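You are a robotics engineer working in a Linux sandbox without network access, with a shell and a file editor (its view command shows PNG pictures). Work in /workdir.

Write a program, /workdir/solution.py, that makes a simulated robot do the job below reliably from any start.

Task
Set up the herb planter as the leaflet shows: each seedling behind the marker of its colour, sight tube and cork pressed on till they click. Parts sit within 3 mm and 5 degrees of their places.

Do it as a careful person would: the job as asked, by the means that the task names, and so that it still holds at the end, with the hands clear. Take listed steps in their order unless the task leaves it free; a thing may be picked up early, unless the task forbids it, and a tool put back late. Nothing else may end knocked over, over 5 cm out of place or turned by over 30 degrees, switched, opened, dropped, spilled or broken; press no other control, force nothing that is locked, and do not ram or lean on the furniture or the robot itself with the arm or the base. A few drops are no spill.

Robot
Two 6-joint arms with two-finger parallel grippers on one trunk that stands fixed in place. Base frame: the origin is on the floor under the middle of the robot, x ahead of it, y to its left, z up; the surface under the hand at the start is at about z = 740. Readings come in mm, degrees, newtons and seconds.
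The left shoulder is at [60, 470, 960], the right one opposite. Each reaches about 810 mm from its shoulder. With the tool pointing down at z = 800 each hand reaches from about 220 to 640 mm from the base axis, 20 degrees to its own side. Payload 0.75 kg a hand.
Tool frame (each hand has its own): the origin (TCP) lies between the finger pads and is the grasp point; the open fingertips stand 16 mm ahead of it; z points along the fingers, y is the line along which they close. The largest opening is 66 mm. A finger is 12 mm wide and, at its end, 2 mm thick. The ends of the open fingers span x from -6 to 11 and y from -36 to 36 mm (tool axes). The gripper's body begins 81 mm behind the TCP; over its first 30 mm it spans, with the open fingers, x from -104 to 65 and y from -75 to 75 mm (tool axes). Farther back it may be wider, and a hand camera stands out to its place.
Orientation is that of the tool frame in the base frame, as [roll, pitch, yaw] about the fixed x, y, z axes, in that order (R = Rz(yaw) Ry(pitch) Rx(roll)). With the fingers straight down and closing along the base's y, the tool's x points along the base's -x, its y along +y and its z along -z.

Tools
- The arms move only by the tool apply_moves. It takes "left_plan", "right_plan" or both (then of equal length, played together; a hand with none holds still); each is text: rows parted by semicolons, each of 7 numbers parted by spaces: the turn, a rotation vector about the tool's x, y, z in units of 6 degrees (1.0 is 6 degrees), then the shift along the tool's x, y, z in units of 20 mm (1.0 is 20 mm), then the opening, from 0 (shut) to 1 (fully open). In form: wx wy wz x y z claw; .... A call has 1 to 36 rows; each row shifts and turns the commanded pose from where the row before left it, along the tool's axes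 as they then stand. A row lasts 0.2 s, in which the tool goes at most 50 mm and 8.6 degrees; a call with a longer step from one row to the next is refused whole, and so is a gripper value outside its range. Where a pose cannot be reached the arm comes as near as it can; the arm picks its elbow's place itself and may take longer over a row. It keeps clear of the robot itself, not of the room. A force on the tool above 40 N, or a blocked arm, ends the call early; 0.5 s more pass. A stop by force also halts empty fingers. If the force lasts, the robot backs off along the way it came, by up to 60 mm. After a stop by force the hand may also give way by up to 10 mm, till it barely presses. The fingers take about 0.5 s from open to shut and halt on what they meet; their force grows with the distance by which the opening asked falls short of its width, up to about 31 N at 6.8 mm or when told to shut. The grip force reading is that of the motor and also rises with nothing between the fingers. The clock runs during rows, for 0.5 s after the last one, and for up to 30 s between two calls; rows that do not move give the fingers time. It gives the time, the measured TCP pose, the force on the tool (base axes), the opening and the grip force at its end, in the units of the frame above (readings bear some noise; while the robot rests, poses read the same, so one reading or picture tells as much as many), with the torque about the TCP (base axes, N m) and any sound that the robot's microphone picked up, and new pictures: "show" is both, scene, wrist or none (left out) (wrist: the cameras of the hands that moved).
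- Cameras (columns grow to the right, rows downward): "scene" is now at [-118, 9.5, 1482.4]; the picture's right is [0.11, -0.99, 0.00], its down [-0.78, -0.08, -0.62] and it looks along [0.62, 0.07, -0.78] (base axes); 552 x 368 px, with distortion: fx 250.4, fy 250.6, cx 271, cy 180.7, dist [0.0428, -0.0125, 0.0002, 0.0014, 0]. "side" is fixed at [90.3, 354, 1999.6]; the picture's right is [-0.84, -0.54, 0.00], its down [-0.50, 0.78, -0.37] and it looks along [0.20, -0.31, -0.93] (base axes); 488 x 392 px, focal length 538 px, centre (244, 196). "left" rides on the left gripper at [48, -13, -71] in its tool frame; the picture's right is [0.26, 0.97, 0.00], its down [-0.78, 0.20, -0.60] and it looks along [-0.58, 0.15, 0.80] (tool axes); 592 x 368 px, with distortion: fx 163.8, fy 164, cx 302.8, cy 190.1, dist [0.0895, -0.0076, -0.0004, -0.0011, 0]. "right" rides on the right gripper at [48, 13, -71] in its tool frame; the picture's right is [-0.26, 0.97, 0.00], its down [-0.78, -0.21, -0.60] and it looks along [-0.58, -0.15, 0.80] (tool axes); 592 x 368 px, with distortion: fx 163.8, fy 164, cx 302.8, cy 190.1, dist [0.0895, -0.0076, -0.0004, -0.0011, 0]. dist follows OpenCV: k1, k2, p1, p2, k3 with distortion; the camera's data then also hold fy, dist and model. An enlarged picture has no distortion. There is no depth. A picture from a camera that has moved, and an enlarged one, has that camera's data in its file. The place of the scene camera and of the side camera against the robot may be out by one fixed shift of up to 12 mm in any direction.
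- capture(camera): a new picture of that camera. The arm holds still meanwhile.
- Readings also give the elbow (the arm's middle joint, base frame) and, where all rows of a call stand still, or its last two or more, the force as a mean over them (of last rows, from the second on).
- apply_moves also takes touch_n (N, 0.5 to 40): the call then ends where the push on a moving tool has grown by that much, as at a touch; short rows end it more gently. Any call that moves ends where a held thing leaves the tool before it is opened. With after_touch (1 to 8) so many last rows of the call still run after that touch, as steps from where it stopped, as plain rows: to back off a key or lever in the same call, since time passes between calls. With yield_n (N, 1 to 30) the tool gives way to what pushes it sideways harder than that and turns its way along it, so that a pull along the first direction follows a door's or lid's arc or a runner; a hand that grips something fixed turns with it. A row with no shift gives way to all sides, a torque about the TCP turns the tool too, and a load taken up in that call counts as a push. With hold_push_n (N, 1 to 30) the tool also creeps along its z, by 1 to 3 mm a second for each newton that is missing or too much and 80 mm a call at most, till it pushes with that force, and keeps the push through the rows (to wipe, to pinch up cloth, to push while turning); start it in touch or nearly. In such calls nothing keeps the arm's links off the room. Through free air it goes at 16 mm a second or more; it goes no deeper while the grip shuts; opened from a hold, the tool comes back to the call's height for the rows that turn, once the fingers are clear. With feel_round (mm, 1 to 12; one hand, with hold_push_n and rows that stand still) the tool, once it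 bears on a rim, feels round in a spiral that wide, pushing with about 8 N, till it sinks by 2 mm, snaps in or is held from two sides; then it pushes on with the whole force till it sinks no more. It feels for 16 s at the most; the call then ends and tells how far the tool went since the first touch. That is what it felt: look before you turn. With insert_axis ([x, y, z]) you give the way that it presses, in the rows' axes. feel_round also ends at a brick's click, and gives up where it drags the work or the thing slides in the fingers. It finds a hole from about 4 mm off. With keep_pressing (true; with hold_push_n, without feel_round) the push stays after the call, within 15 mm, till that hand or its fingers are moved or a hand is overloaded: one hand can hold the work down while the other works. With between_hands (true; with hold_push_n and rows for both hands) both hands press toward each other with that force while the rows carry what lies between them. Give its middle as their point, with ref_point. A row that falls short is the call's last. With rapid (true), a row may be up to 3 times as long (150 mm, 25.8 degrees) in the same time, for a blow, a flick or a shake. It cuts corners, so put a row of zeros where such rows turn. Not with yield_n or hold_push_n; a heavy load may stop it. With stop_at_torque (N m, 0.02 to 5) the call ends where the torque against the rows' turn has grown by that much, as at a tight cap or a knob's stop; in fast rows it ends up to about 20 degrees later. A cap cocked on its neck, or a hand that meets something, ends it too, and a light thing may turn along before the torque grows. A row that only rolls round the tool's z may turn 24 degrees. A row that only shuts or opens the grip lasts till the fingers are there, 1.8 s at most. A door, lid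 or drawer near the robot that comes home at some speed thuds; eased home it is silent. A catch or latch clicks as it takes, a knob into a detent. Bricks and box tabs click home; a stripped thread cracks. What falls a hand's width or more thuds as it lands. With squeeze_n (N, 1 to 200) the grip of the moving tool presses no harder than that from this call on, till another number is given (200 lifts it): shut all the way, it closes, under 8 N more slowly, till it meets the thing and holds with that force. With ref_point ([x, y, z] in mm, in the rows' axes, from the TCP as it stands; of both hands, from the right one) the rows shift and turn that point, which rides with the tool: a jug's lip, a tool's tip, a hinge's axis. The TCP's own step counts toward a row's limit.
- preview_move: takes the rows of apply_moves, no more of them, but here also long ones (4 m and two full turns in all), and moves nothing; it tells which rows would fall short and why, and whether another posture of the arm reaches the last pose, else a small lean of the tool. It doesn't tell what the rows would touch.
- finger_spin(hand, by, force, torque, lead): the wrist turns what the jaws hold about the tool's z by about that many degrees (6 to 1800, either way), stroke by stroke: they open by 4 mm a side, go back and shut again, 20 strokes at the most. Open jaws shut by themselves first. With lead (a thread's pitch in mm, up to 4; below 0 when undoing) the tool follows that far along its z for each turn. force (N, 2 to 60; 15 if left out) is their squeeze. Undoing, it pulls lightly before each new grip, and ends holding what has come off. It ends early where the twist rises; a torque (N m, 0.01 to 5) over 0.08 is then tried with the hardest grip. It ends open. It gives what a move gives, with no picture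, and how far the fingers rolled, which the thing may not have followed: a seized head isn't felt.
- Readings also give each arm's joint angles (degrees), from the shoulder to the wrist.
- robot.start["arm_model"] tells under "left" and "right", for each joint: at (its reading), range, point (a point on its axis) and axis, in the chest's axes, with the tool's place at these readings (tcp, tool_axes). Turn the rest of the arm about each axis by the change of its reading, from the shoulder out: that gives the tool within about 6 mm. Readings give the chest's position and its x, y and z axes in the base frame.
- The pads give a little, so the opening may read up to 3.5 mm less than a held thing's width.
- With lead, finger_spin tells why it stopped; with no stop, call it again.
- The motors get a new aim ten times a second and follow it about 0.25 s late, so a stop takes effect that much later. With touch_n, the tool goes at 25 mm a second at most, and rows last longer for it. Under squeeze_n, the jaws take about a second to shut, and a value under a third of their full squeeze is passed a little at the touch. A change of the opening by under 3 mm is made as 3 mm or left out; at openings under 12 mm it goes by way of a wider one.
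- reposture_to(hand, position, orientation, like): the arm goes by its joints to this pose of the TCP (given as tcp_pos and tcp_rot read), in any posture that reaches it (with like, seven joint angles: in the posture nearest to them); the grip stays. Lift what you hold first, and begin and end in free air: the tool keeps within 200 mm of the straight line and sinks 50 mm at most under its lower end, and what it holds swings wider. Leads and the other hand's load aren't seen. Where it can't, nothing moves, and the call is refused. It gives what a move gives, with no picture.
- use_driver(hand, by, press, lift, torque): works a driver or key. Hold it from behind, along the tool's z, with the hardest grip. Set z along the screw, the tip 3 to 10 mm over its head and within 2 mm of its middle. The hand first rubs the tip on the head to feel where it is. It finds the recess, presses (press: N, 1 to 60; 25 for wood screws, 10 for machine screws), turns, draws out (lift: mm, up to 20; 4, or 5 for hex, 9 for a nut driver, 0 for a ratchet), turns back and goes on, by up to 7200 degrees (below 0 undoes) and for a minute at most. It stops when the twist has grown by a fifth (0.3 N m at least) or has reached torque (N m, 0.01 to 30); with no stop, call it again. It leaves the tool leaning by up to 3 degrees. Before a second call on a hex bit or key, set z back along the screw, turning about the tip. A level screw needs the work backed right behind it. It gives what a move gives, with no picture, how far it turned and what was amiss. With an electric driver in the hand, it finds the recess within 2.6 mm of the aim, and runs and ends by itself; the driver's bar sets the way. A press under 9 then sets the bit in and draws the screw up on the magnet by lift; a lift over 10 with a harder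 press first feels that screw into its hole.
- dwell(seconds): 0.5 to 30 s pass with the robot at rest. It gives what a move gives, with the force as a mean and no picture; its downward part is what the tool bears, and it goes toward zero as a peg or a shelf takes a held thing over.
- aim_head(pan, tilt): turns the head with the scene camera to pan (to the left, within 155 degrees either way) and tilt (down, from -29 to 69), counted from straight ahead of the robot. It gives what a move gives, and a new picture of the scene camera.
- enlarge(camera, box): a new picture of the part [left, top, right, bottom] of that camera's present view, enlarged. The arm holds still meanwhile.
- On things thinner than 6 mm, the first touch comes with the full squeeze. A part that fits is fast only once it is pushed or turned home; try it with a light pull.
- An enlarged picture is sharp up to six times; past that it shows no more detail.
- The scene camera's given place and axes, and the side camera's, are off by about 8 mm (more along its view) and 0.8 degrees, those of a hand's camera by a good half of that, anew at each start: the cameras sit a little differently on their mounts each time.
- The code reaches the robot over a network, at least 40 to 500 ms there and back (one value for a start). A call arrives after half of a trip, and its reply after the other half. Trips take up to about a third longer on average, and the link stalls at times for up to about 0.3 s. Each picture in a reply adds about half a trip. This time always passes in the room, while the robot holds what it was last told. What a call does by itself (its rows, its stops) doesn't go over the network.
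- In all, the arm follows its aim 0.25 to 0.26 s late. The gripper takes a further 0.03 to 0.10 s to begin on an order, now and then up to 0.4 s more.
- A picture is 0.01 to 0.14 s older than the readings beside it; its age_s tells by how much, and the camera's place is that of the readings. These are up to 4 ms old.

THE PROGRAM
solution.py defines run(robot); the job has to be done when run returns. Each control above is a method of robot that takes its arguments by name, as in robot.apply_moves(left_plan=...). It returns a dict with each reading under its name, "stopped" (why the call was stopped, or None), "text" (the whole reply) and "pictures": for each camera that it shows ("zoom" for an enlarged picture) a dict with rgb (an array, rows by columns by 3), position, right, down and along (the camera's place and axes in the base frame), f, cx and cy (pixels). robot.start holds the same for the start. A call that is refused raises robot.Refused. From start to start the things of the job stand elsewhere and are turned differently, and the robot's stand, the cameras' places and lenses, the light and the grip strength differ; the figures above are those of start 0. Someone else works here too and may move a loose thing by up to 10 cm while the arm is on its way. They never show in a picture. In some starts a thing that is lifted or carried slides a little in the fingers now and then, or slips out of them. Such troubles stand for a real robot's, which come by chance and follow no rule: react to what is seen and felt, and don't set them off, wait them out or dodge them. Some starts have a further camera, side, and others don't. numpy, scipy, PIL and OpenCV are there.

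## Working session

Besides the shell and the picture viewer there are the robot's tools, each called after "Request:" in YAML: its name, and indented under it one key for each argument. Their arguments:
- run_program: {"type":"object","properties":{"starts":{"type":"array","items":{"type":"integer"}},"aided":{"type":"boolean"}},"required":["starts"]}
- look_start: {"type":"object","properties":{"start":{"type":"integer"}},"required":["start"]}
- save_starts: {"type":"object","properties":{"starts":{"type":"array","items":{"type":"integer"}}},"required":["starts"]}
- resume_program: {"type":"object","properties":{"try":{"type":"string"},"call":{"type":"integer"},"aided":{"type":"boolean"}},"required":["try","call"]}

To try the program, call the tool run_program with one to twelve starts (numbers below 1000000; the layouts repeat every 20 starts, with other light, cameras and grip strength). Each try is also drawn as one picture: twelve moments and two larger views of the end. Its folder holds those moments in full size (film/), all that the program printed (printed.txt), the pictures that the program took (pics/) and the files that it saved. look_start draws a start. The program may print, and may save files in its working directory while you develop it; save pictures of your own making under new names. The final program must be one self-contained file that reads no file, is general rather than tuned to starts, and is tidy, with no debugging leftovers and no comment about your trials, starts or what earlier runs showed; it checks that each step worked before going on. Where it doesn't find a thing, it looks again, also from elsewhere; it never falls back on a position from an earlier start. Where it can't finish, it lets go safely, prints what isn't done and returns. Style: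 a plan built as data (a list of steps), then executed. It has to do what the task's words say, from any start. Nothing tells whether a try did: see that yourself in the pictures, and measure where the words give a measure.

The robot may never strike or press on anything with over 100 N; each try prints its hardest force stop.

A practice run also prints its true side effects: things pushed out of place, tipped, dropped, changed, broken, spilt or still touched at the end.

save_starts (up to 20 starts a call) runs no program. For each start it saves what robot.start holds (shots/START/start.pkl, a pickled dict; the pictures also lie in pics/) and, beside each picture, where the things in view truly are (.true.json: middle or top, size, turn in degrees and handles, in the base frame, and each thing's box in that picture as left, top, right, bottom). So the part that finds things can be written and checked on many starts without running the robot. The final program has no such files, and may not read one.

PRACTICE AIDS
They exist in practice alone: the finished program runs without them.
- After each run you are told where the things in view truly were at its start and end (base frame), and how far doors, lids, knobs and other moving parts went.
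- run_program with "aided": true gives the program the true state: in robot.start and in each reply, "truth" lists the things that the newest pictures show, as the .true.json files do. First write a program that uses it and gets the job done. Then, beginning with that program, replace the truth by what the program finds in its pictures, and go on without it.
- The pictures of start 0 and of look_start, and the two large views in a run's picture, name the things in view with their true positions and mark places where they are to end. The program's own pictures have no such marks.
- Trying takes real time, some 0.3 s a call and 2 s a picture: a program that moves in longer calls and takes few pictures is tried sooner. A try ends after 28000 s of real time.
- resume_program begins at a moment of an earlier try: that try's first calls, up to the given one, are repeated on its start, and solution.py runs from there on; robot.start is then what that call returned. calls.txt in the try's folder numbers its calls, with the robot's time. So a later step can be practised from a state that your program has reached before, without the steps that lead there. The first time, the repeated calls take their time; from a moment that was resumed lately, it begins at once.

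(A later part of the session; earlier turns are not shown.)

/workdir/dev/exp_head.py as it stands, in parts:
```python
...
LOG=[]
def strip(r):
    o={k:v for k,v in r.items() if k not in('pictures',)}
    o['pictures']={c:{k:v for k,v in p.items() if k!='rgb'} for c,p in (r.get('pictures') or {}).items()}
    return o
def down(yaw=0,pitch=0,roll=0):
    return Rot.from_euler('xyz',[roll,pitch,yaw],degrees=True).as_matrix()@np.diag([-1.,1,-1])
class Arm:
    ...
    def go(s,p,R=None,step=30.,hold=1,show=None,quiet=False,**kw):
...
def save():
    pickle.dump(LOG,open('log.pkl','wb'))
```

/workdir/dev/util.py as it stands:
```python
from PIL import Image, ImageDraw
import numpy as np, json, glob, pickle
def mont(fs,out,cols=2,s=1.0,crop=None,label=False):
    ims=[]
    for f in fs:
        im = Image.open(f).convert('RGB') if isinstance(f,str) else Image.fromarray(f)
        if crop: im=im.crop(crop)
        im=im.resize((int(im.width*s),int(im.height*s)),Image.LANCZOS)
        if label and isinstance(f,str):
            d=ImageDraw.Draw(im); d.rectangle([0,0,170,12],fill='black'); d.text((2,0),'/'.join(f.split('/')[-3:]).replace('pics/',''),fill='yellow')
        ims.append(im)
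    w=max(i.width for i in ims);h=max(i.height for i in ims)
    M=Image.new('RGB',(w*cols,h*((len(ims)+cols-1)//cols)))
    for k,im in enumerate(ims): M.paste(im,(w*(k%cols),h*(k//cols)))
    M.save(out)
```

```bash
cd /workdir; ls runs runs/003_start0; head -c 12000 runs/003_start0/printed.txt | cut -c1-260
```

```text
runs:
001_start0
003_start0

runs/003_start0:
calls.txt
film
film.png
log.pkl
pics
printed.txt
solution.py
/workdir/runs/003_start0 True 3.13.15 (main, Aug  5 2026, 12:25:43) [GCC 15.3.0] 2
left cmd [ 329.4  125.6 1012.6] err [0. 0. 0.] rot [0. 0. 0.] F [-0.1, 0.2, -0.4] q [51.9, 16.2, 0.0, 77.5, 0.1, 87.3, 51.7] None t 1.2
t: 1.2
left_tcp_pos: [329.4, 125.6, 1012.6]
left_tcp_rot: [179.4, -0.6, 179.8]
left_contact_force: [-0.1, 0.2, -0.4]
left_mean force: [-0.8, 1.04, -0.48]
left_torque: [-0.05, -0.06, -0.01]
left_finger_gap: 65.9
left_grip_force: 0.1
left_joint angles: [51.9, 16.2, 0.0, 77.5, 0.1, 87.3, 51.7]
left_elbow: [147.0, 358.9, 1232.0]
right_tcp_pos: [323.0, -142.5, 1026.3]
right_tcp_rot: [-179.4, -0.4, -179.8]
right_contact_force: [1.2, 0.4, 0.9]
right_mean force: [1.37, 1.35, 1.06]
right_torque: [-0.1, 0.04, 0.01]
right_finger_gap: 65.9
right_grip_force: 0.0
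right_joint angles: [51.3, 12.5, 0.0, 80.2, 0.0, 88.1, 51.1]
right_elbow: [137.0, -374.0, 1239.9]
left joints allow a turn about the tool's z of: [220.0, -120.0]
chest position: [-0.1, -0.1, 959.9]
chest axes: [[1.0, 0.0, 0.0], [0.0, 1.0, 0.0], [0.0, 0.0, 1.0]]
head pan, tilt: [6.1, 51.6]
left cmd [ 329.4  125.6 1012.6] err [ 0.  -0.1  0.1] rot [0. 0. 0.] F [-0.9, 0.9, -0.1] q [51.9, 16.2, 0.0, 77.4, 0.1, 87.3, 51.7] None t 2.5
right cmd [ 300. -350. 1020.] err [0.7 0.  0.6] rot [ 0.1  0.3 -0.1] F [3.2, 1.7, 0.9] q [26.3, -16.3, 0.0, 114.8, 0.3, 81.7, 26.3] None t 4.7
left cmd [400. 120. 950.] err [-3.4  2.4  0.3] rot [0.3 0.3 0.1] F [-3.8, 3.2, -0.4] q [45.9, 27.1, 0.0, 72.6, 0.1, 80.8, 45.9] None t 6.3
t: 6.3
left_tcp_pos: [396.6, 122.4, 950.3]
left_tcp_rot: [179.7, -0.3, -179.9]
left_contact_force: [-3.8, 3.2, -0.4]
left_torque: [0.1, 0.09, -0.04]
left_finger_gap: 65.9
left_grip_force: 0.0
left_joint angles: [45.9, 27.1, 0.0, 72.6, 0.1, 80.8, 45.9]
left_elbow: [192.0, 334.0, 1200.1]
right_tcp_pos: [300.6, -350.1, 1020.4]
right_tcp_rot: [179.9, -0.3, 179.9]
right_contact_force: [2.4, 1.8, 1.7]
right_torque: [-0.06, 0.02, -0.01]
right_finger_gap: 65.9
right_grip_force: 0.0
right_joint angles: [26.3, -16.3, 0.0, 114.8, 0.3, 81.7, 26.3]
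right_elbow: [36.1, -482.1, 1265.0]
left joints allow a turn about the tool's z of: [220.0, -130.0]
chest position: [-0.1, -0.1, 959.9]
chest axes: [[1.0, 0.0, 0.0], [0.0, 1.0, 0.0], [0.0, 0.0, 1.0]]
head pan, tilt: [6.1, 51.6]
left cmd [400. 120. 950.] err [-3.2  2.2  0.4] rot [0.2 0.3 0.1] F [-4.1, 3.9, -0.6] q [45.9, 27.1, 0.0, 72.5, 0.1, 80.8, 45.9] None t 7.8
left cmd [402. 120. 950.] err [-2.9  0.9  0.1] rot [ 0.   0.1 -0. ] F [-4.4, 3.5, -0.6] q [45.8, 27.5, 0.0, 71.8, 0.1, 80.8, 45.8] None t 8.8
left cmd [404. 120. 950.] err [-2.   0.7  0.7] rot [ 0.   0.1 -0. ] F [-3.5, 3.9, -0.5] q [45.6, 27.9, 0.0, 71.0, 0.1, 81.2, 45.5] None t 9.8
left cmd [406. 120. 950.] err [-2.4  0.2  0.6] rot [ 0.   0.1 -0. ] F [-3.3, 3.7, -0.7] q [45.5, 28.2, 0.0, 70.6, 0.1, 81.3, 45.5] None t 10.8
left cmd [408. 120. 950.] err [-2.  -0.6  2. ] rot [ 0.   0.1 -0. ] F [-3.8, 3.7, -1.3] q [45.3, 28.6, 0.0, 69.7, 0.1, 81.7, 45.3] None t 11.8
left cmd [410. 120. 950.] err [-2.4 -0.5  1.7] rot [ 0.   0.1 -0. ] F [-4.0, 3.4, -1.3] q [45.2, 28.8, 0.0, 69.4, 0.1, 81.9, 45.2] None t 12.9
left cmd [412. 120. 950.] err [-2.2  0.   1.5] rot [ 0.   0.1 -0. ] F [-3.4, 3.5, -0.9] q [45.0, 29.2, 0.0, 68.8, 0.1, 82.1, 44.9] None t 13.9
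left cmd [414. 120. 950.] err [-1.8 -0.9  1.6] rot [ 0.   0.1 -0. ] F [-3.7, 3.4, 0.0] q [44.9, 29.6, 0.0, 68.0, 0.1, 82.5, 44.8] None t 14.9
left cmd [412. 120. 950.] err [ 0.2 -1.   1.6] rot [ 0.   0.1 -0. ] F [-1.6, 1.1, 1.1] q [44.9, 29.6, 0.0, 68.0, 0.1, 82.5, 44.8] None t 15.9
left cmd [410. 120. 950.] err [ 1.3  0.  -0.8] rot [ 0.2  0.3 -0. ] F [2.8, -2.8, 1.5] q [44.9, 29.6, 0.0, 68.4, 0.1, 82.3, 44.8] None t 16.9
left cmd [408. 120. 950.] err [ 1.5 -0.5 -2.2] rot [ 0.4  0.5 -0. ] F [2.6, -4.4, 1.1] q [45.0, 29.6, 0.0, 68.7, 0.1, 82.2, 44.9] None t 17.9
left cmd [406. 120. 950.] err [ 1.6  0.5 -5.8] rot [ 0.6  0.7 -0. ] F [4.2, -3.6, -0.9] q [45.1, 29.6, 0.0, 69.5, 0.1, 81.9, 45.0] None t 19.0
left cmd [404. 120. 950.] err [ 1.8  0.5 -7.6] rot [ 0.8  0.9 -0. ] F [4.7, -5.1, 1.0] q [45.3, 29.6, 0.0, 69.9, 0.1, 81.7, 45.2] None t 20.0
left cmd [402. 120. 950.] err [ 1.4  1.  -9.3] rot [ 0.9  1.  -0. ] F [4.2, -5.1, 0.8] q [45.4, 29.3, 0.0, 70.7, 0.1, 81.4, 45.4] None t 21.0
left cmd [400. 120. 950.] err [ 1.5  1.  -8.8] rot [ 0.9  1.  -0. ] F [3.9, -3.3, -0.5] q [45.6, 29.0, 0.0, 71.1, 0.1, 81.2, 45.6] None t 22.0
left cmd [400. 122. 950.] err [ 0.6 -0.6 -7.8] rot [ 0.8  1.  -0. ] F [4.8, -5.2, 0.8] q [45.6, 28.7, 0.0, 71.4, 0.1, 81.2, 45.6] None t 23.0
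left cmd [400. 124. 950.] err [-0.1 -1.7 -7.8] rot [ 0.9  1.  -0. ] F [4.3, -4.9, 0.1] q [45.6, 28.5, 0.0, 71.8, 0.1, 81.0, 45.6] None t 24.1
left cmd [400. 126. 950.] err [-0.3 -2.  -8.1] rot [0.9 1.  0.1] F [3.7, -4.9, 0.5] q [45.4, 28.2, 0.0, 72.3, 0.1, 80.9, 45.4] None t 25.1
left cmd [400. 128. 950.] err [-0.1 -1.5 -8.3] rot [ 0.9  1.  -0. ] F [4.0, -4.2, -0.2] q [45.3, 27.9, 0.0, 72.8, 0.1, 80.6, 45.2] None t 26.1
left cmd [400. 130. 950.] err [-0.2 -1.7 -7.6] rot [ 0.8  1.  -0. ] F [6.0, -5.3, 0.9] q [45.1, 27.6, 0.0, 73.2, 0.1, 80.5, 45.0] None t 27.1
left cmd [400. 132. 950.] err [-0.3 -1.3 -8.4] rot [ 0.8  1.  -0. ] F [4.8, -5.5, 0.6] q [44.9, 27.3, 0.0, 74.0, 0.1, 80.1, 44.8] None t 28.1
left cmd [400. 134. 950.] err [-0.1 -1.7 -8.4] rot [ 0.8  1.  -0. ] F [3.8, -5.2, 0.5] q [44.8, 27.0, 0.0, 74.4, 0.1, 79.9, 44.7] None t 29.1
left cmd [400. 132. 950.] err [-0.1  0.3 -8.2] rot [ 0.8  0.9 -0. ] F [1.5, -1.9, -0.4] q [44.8, 26.9, 0.0, 74.4, 0.1, 79.9, 44.7] None t 30.1
left cmd [400. 130. 950.] err [ 0.3  1.3 -6. ] rot [ 0.6  0.8 -0. ] F [-0.6, 0.2, -1.5] q [44.8, 26.9, 0.0, 74.0, 0.1, 80.1, 44.7] None t 31.2
left cmd [400. 128. 950.] err [-1.2  0.8 -3.8] rot [ 0.5  0.6 -0. ] F [-1.6, 1.4, -0.9] q [45.1, 26.9, 0.0, 73.6, 0.1, 80.3, 45.0] None t 32.2
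left cmd [400. 126. 950.] err [-0.1  1.6 -1.7] rot [ 0.3  0.4 -0. ] F [-1.6, 2.1, -0.9] q [45.2, 26.9, 0.0, 73.1, 0.1, 80.5, 45.1] None t 33.2
left cmd [400. 124. 950.] err [-0.1  2.1 -0.1] rot [ 0.1  0.3 -0. ] F [-3.6, 3.4, -1.0] q [45.3, 26.9, 0.0, 72.8, 0.1, 80.6, 45.2] None t 34.2
left cmd [400. 122. 950.] err [0.1 1.7 2.2] rot [-0.   0.1  0. ] F [-3.1, 3.3, -1.2] q [45.5, 27.1, 0.0, 72.2, 0.1, 80.9, 45.4] None t 35.2
left cmd [400. 120. 950.] err [-0.8  1.4  1.4] rot [-0.   0.2  0. ] F [-3.7, 3.9, -1.2] q [45.7, 27.3, 0.0, 71.9, 0.1, 80.9, 45.7] None t 36.2
left cmd [400. 120. 952.] err [-0.1  0.8  1.4] rot [-0.   0.1  0. ] F [-4.3, 4.5, -0.9] q [45.7, 27.5, 0.0, 71.3, 0.1, 81.3, 45.7] None t 37.2
left cmd [400. 120. 954.] err [-0.4  0.8 -0.2] rot [ 0.1  0.2 -0. ] F [-2.9, 2.7, -1.6] q [45.7, 27.5, 0.0, 71.1, 0.1, 81.6, 45.7] None t 38.3
left cmd [400. 120. 956.] err [-0.3  1.1 -1.1] rot [ 0.2  0.3 -0. ] F [-2.9, 3.3, -1.2] q [45.7, 27.5, 0.0, 71.0, 0.1, 81.9, 45.7] None t 39.3
left cmd [400. 120. 958.] err [-1.1  1.4 -1.9] rot [ 0.3  0.4 -0. ] F [-2.3, 2.9, -0.8] q [45.7, 27.5, 0.0, 70.7, 0.1, 82.3, 45.7] None t 40.3
left cmd [400. 120. 960.] err [-0.7  1.3 -2.7] rot [ 0.3  0.5 -0. ] F [-2.6, 3.1, -1.5] q [45.7, 27.5, 0.0, 70.5, 0.1, 82.6, 45.7] None t 41.3
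left cmd [400. 120. 962.] err [-0.6  1.1 -2.8] rot [ 0.3  0.5 -0. ] F [-2.1, 2.3, -2.0] q [45.7, 27.5, 0.0, 70.1, 0.1, 83.0, 45.7] None t 42.4
left cmd [400. 120. 964.] err [-0.8  1.3 -3.9] rot [ 0.4  0.5 -0. ] F [-2.2, 2.0, -1.6] q [45.7, 27.5, 0.0, 69.9, 0.1, 83.3, 45.7] None t 43.4
left cmd [400. 120. 962.] err [-0.7  1.2 -1.7] rot [ 0.4  0.5 -0. ] F [-1.4, 2.2, -0.9] q [45.7, 27.5, 0.0, 69.9, 0.1, 83.3, 45.7] None t 44.4
left cmd [400. 120. 960.] err [-0.4  0.9  0.4] rot [ 0.3  0.4 -0. ] F [-0.6, 1.7, -0.5] q [45.7, 27.5, 0.0, 69.9, 0.1, 83.2, 45.7] None t 45.4
left cmd [400. 120. 958.] err [ 0.7 -0.3  2.1] rot [-0.1  0.1  0. ] F [2.0, -1.0, 0.8] q [45.7, 27.5, 0.0, 69.9, 0.1, 82.6, 45.7] None t 46.4
left cmd [400. 120. 956.] err [ 1.  -0.6  3.8] rot [-0.2  0.  -0. ] F [1.1, -0.4, 1.7] q [45.7, 27.5, 0.0, 70.0, 0.1, 82.5, 45.7] None t 47.4
left cmd [400. 120. 954.] err [ 1.  -0.5  3.8] rot [-0.1  0.  -0. ] F [1.5, -1.4, 1.6] q [45.8, 27.5, 0.0, 70.3, 0.1, 82.1, 45.7] None t 48.5
left cmd [400. 120. 952.] err [ 0.6 -0.3  4.1] rot [-0.2  0.  -0. ] F [1.4, -1.1, 2.1] q [45.8, 27.5, 0.0, 70.7, 0.2, 81.7, 45.7] None t 49.5
left cmd [400. 120. 950.] err [ 1.2 -0.8  5.2] rot [-0.3 -0.1 -0. ] F [0.6, -1.0, 1.7] q [45.8, 27.5, 0.0, 70.8, 0.2, 81.4, 45.7] None t 50.5
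left cmd [390. 195. 880.] err [ 0.1  0.3 -6.7] rot [0.6 1.  0.1] F [4.3, -2.9, -0.2] q [39.7, 22.3, 0.0, 95.9, 0.2, 62.9, 39.6] None t 52.1
left cmd [465. 197. 880.] err [-1.4 -0.9  2. ] rot [-0.1  0.2  0.1] F [-5.1, 2.8, -0.1] q [34.1, 31.3, 0.0, 78.9, 0.3, 69.9, 34.0] None t 53.6
left cmd [535. 195. 880.] err [-1.3 -1.3  1.1] rot [-0.1  0.3  0. ] F [-6.2, 4.6, -1.0] q [30.2, 44.8, 0.0, 54.8, 0.3, 80.7, 30.1] None t 55.1
left cmd [510. 120. 870.] err [-0.7 -2.4  2.3] rot [-0.1  0.3 -0.3] F [-6.7, 4.8, -0.5] q [38.0, 51.9, 0.0, 43.0, 0.4, 85.3, 37.6] None t 56.6
left cmd [510.  60. 870.] err [ 1.1 21.4  2. ] rot [-0.2  0.2 -0.2] F [-2.0, 1.8, 0.6] q [40.6, 66.7, 0.0, 14.2, 0.3, 99.1, 40.4] None t 57.8
left cmd [510.  -5. 870.] err [ 1.  86.4  1. ] rot [-0.2  0.3 -0.1] F [-0.4, 0.9, 1.3] q [40.6, 67.5, 0.0, 12.8, 0.3, 99.9, 40.5] None t 58.7
left cmd [ 510. -130.  870.] err [  1.  211.2   1.1] rot [-0.2  0.2  0. ] F [-0.7, 0.9, 0.0] q [40.7, 67.6, 0.0, 12.5, 0.3, 100.0, 40.7] None t 59.6
left cmd [ 394. -130.  860.] err [ -2.1 210.5  -9.8] rot [ 0.8  0.9 -0.2] F [3.7, -5.7, -0.5] q [49.5, 39.0, 0.0, 71.6, 0.3, 70.6, 49.2] None t 61.5
left cmd [394.  -5. 860.] err [ -1.6 211.7  -4.6] rot [0.3 0.8 0.1] F [3.9, -2.8, -0.8] q [38.2, 23.0, 0.0, 98.7, 0.3, 59.1, 38.2] None t 63.3
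left cmd [394. 120. 860.] err [ -0.2 210.2  -5.6] rot [-0.2  0.9  0. ] F [4.3, -1.4, -1.5] q [22.4, 13.4, 0.0, 114.4, 0.7, 52.9, 22.0] None t 65.2
left cmd [305. 107. 860.] err [ -1.  211.8  -1.3] rot [-0.3  0.5  0.1] F [2.5, -2.4, -1.9] q [31.4, 1.1, 0.0, 130.9, 0.8, 48.4, 30.9] None t 66.7
left cmd [ 300.  350. 1020.] err [ -4.9 211.6  -4.4] rot [-1.1  0.1  0. ] F [-3.0, -1.0, -1.4] q [-22.0, -19.2, 0.0, 118.3, 0.9, 81.4, -22.2] None t 69.6
```

```bash
cd /workdir; ls runs/003_start0/pics | grep png | tr '\n' ' '; python3 -c "
import sys; sys.path.insert(0,'dev')
from util import *
fs=sorted(glob.glob('runs/003_start0/pics/*left.png'))[1:7]
mont(fs,'/tmp/a.png',2,1.3,label=True)
"
```

```text
000_left.png 000_right.png 000_scene.png 000_side.png 004_left.png 057_left.png 058_left.png 060_left.png 061_left.png 062_left.png 063_left.png 065_left.png 066_left.png 067_left.png 068_left.png 070_left.png 072_scene.png 
```

View /tmp/a.png

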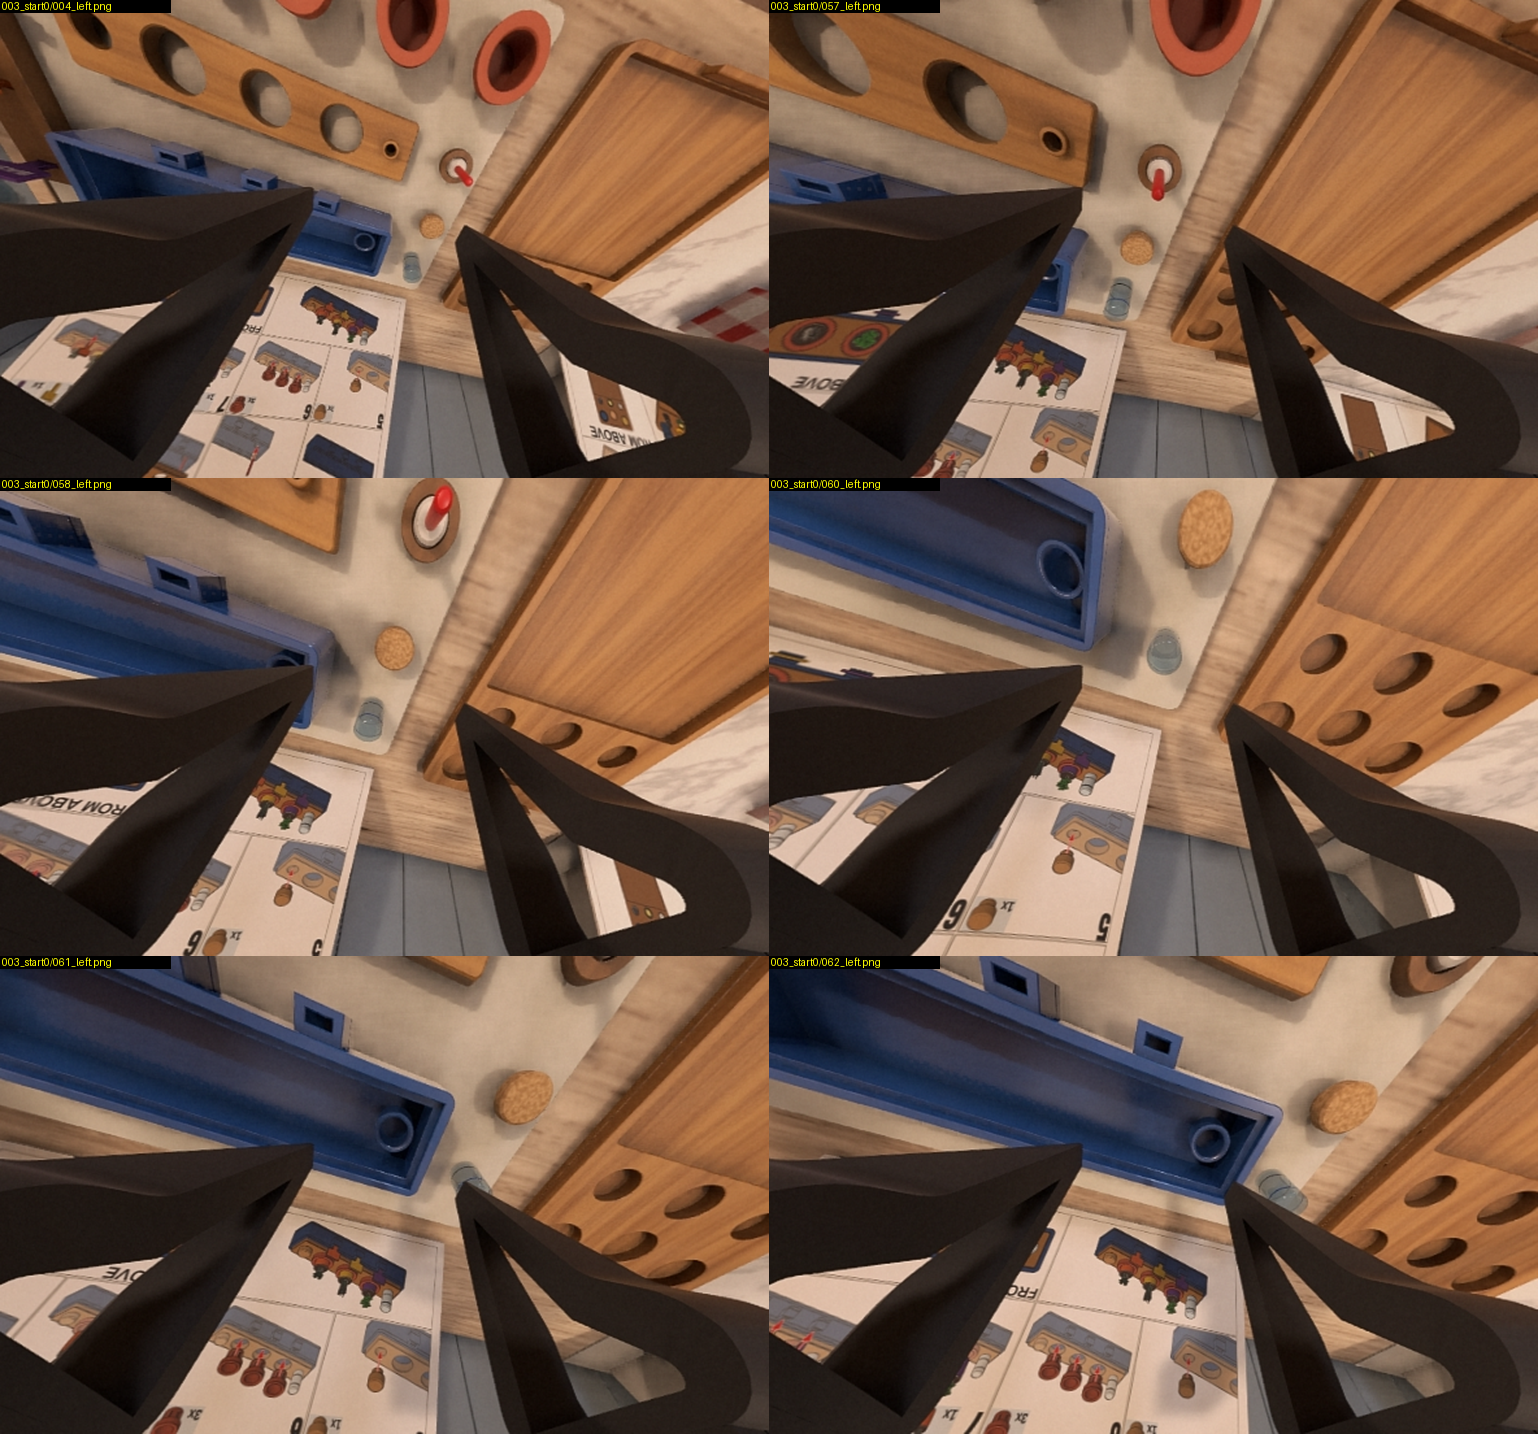

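```bash
cd /workdir; cat >> dev/exp_head.py <<'EOF'
def proj(c,P):
    d=np.array(P,float)-c['position']
    x,y=d@c['right']/(d@c['along']),d@c['down']/(d@c['along'])
    if c.get('dist') is not None:
        k1,k2,p1,p2,k3=c['dist'];r2=x*x+y*y;g=1+k1*r2+k2*r2*r2
        x,y=x*g+2*p1*x*y+p2*(r2+2*x*x),y*g+p1*(r2+2*y*y)+2*p2*x*y
    return np.array([c['cx']+c['f']*x,c['cy']+c.get('fy',c['f'])*y])
def zoom(robot,name,c,P,z):
    u=proj(c,P);h,w=c['rgb'].shape[:2]
    b=[u[0]-w/z/2,u[1]-h/z/2,u[0]+w/z/2,u[1]+h/z/2]
    r=robot.enlarge(camera=name,box=[int(round(v)) for v in b]);LOG.append(strip(r));return r
EOF
cat dev/exp_head.py > solution.py; cat >> solution.py <<'EOF'
def run(robot):
    L=Arm(robot,'left');R=Arm(robot,'right')
    R.go([300,-400,1020],down());L.go([300,400,1020],down())
    c=robot.aim_head(pan=0,tilt=52)['pictures']['scene']
    zoom(robot,'scene',c,[430,-5,770],3.2)
    for P in ([500,130,780],[500,-120,780],[350,130,780],[350,-120,780]): zoom(robot,'scene',c,P,6)
    zoom(robot,'scene',c,[720,0,880],3.6)
    c=robot.start['pictures']['side']
    zoom(robot,'side',c,[430,-5,770],2)
    for P in ([500,150,780],[500,0,780],[500,-150,780],[350,150,780],[350,0,780],[350,-150,780]): zoom(robot,'side',c,P,6)
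    # gripper
    c=robot.capture(camera='scene')['pictures']['scene']
    for yaw,pitch in ((0,0),(-90,0),(-45,-45),(45,0)):
        r=L.go([330,150,1000],down(yaw,pitch))
        zoom(robot,'scene',c,L.p+[0,0,70],3.5)
    save()
EOF
```

```text
(no output)
```

Request:
run_program:
  starts: [0]

```text
start 0: the program ran to its end; ended at 23 s after 25 calls; force stops 0; side effects: none; picture: runs/004_start0/film.png
truly, at the start (base frame, mm): level float middle [390.0, 195.0, 785.0], turned -90.0 degrees; bamboo deck middle [394.0, -5.0, 763.0], turned -90.0 degrees; slotted plant pot middle [305.0, 190.0, 771.0], turned -90.0 degrees; basil seedling middle [305.0, -123.0, 790.0], turned -90.0 degrees; basil marker middle [530.0, -210.0, 779.0], turned -90.0 degrees; slotted plant pot middle [305.0, 107.0, 771.0], turned -90.0 degrees; chives seedling middle [305.0, -193.0, 797.0], turned -90.0 degrees; chives marker middle [390.0, -210.0, 779.0], turned -90.0 degrees; slotted plant pot middle [305.0, 24.0, 771.0], turned -90.0 degrees; parsley seedling middle [305.0, -53.0, 787.0], turned -90.0 degrees; parsley marker middle [460.0, -210.0, 779.0], turned -90.0 degrees; clear sight tube middle [535.0, 195.0, 774.0], turned -90.0 degrees; cork stopper middle [465.0, 197.0, 765.0], turned -90.0 degrees; potting board middle [430.0, -5.0, 754.0], turned -90.0 degrees; blue planter trough middle [503.0, -5.0, 777.0], turned -90.0 degrees; knurled gland nut middle [333.0, -325.0, 747.0], turned -90.0 degrees
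truly, at the end (base frame, mm): level float middle [390.0, 195.0, 785.0], turned -90.0 degrees; bamboo deck middle [394.0, -5.0, 763.0], turned -90.0 degrees; slotted plant pot middle [305.0, 190.0, 771.0], turned -90.0 degrees; basil seedling middle [305.0, -123.0, 790.0], turned -90.0 degrees; basil marker middle [530.0, -210.0, 779.0], turned -90.0 degrees; slotted plant pot middle [305.0, 107.0, 771.0], turned -90.0 degrees; chives seedling middle [305.0, -193.0, 797.0], turned -90.0 degrees; chives marker middle [390.0, -210.0, 779.0], turned -90.0 degrees; slotted plant pot middle [305.0, 24.0, 771.0], turned -90.0 degrees; parsley seedling middle [305.0, -53.0, 787.0], turned -90.0 degrees; parsley marker middle [460.0, -210.0, 779.0], turned -90.0 degrees; clear sight tube middle [535.0, 195.0, 774.0], turned -90.0 degrees; cork stopper middle [465.0, 197.0, 765.0], turned -90.0 degrees; knurled gland nut middle [333.0, -325.0, 747.0], turned -90.0 degrees; green index cap middle [312.0, -502.0, 747.0], turned -90.0 degrees; knurled gland nut middle [402.0, -325.0, 747.0], turned -90.0 degrees
right cmd [ 300. -400. 1020.] err [ 1.4 -0.1 -0.8] rot [ 0.6  0.1 -0. ] F [3.3, 0.1, 0.8] q [15.8, -19.8, 0.0, 118.2, 0.6, 81.7, 15.6] None t 2.6
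left cmd [ 300.  400. 1020.] err [ 1.7 -0.3 -1.7] rot [-0.2  0.1  0.1] F [2.6, -1.7, 0.8] q [16.0, -19.6, 0.0, 118.2, 0.3, 81.6, 16.0] None t 5.5
left cmd [ 330.  150. 1000.] err [-1.9  0.   4.4] rot [-0.2 -0.1 -0. ] F [-2.3, 2.9, -1.9] q [50.0, 11.7, 0.0, 85.5, 0.1, 82.7, 49.9] None t 11.9
left cmd [ 330.  150. 1000.] err [-0.9 -1.1  3.2] rot [-0.4 -0.2 -0.1] F [-0.4, -0.7, 0.2] q [50.0, 11.9, 0.0, 85.4, 0.1, 82.3, -40.1] None t 15.5
left cmd [ 330.  150. 1000.] err [ 0.8 -1.  -3. ] rot [0.4 0.4 0.3] F [3.5, -2.7, -0.8] q [52.4, -9.6, 0.0, 124.5, -14.7, 21.6, 19.1] None t 18.3
left cmd [ 330.  150. 1000.] err [-1.6  0.4  2.1] rot [-0.3 -0.1 -0.3] F [-2.6, 3.0, -0.6] q [49.9, 11.6, 0.0, 86.1, 0.1, 82.0, 94.6] None t 22.3
```

```bash
cd /workdir; ls runs/004_start0/pics | grep png | tr '\n' ' '; python3 -c "
import sys; sys.path.insert(0,'dev')
from util import *
fs=sorted(glob.glob('runs/004_start0/pics/*zoom.png'))
mont(fs[1:5],'/tmp/a.png',2,1.5,label=True)
mont(fs[7:13],'/tmp/b.png',3,1.2,label=True)
mont(fs[13:],'/tmp/c.png',2,1.3,label=True)
mont(fs[5:6],'/tmp/d.png',1,2.5,label=True)
"
```

```text
000_left.png 000_right.png 000_scene.png 000_side.png 004_scene.png 005_zoom.png 006_zoom.png 007_zoom.png 008_zoom.png 009_zoom.png 010_zoom.png 011_zoom.png 012_zoom.png 013_zoom.png 014_zoom.png 015_zoom.png 016_zoom.png 017_zoom.png 018_scene.png 020_zoom.png 023_zoom.png 025_zoom.png 028_zoom.png 
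```

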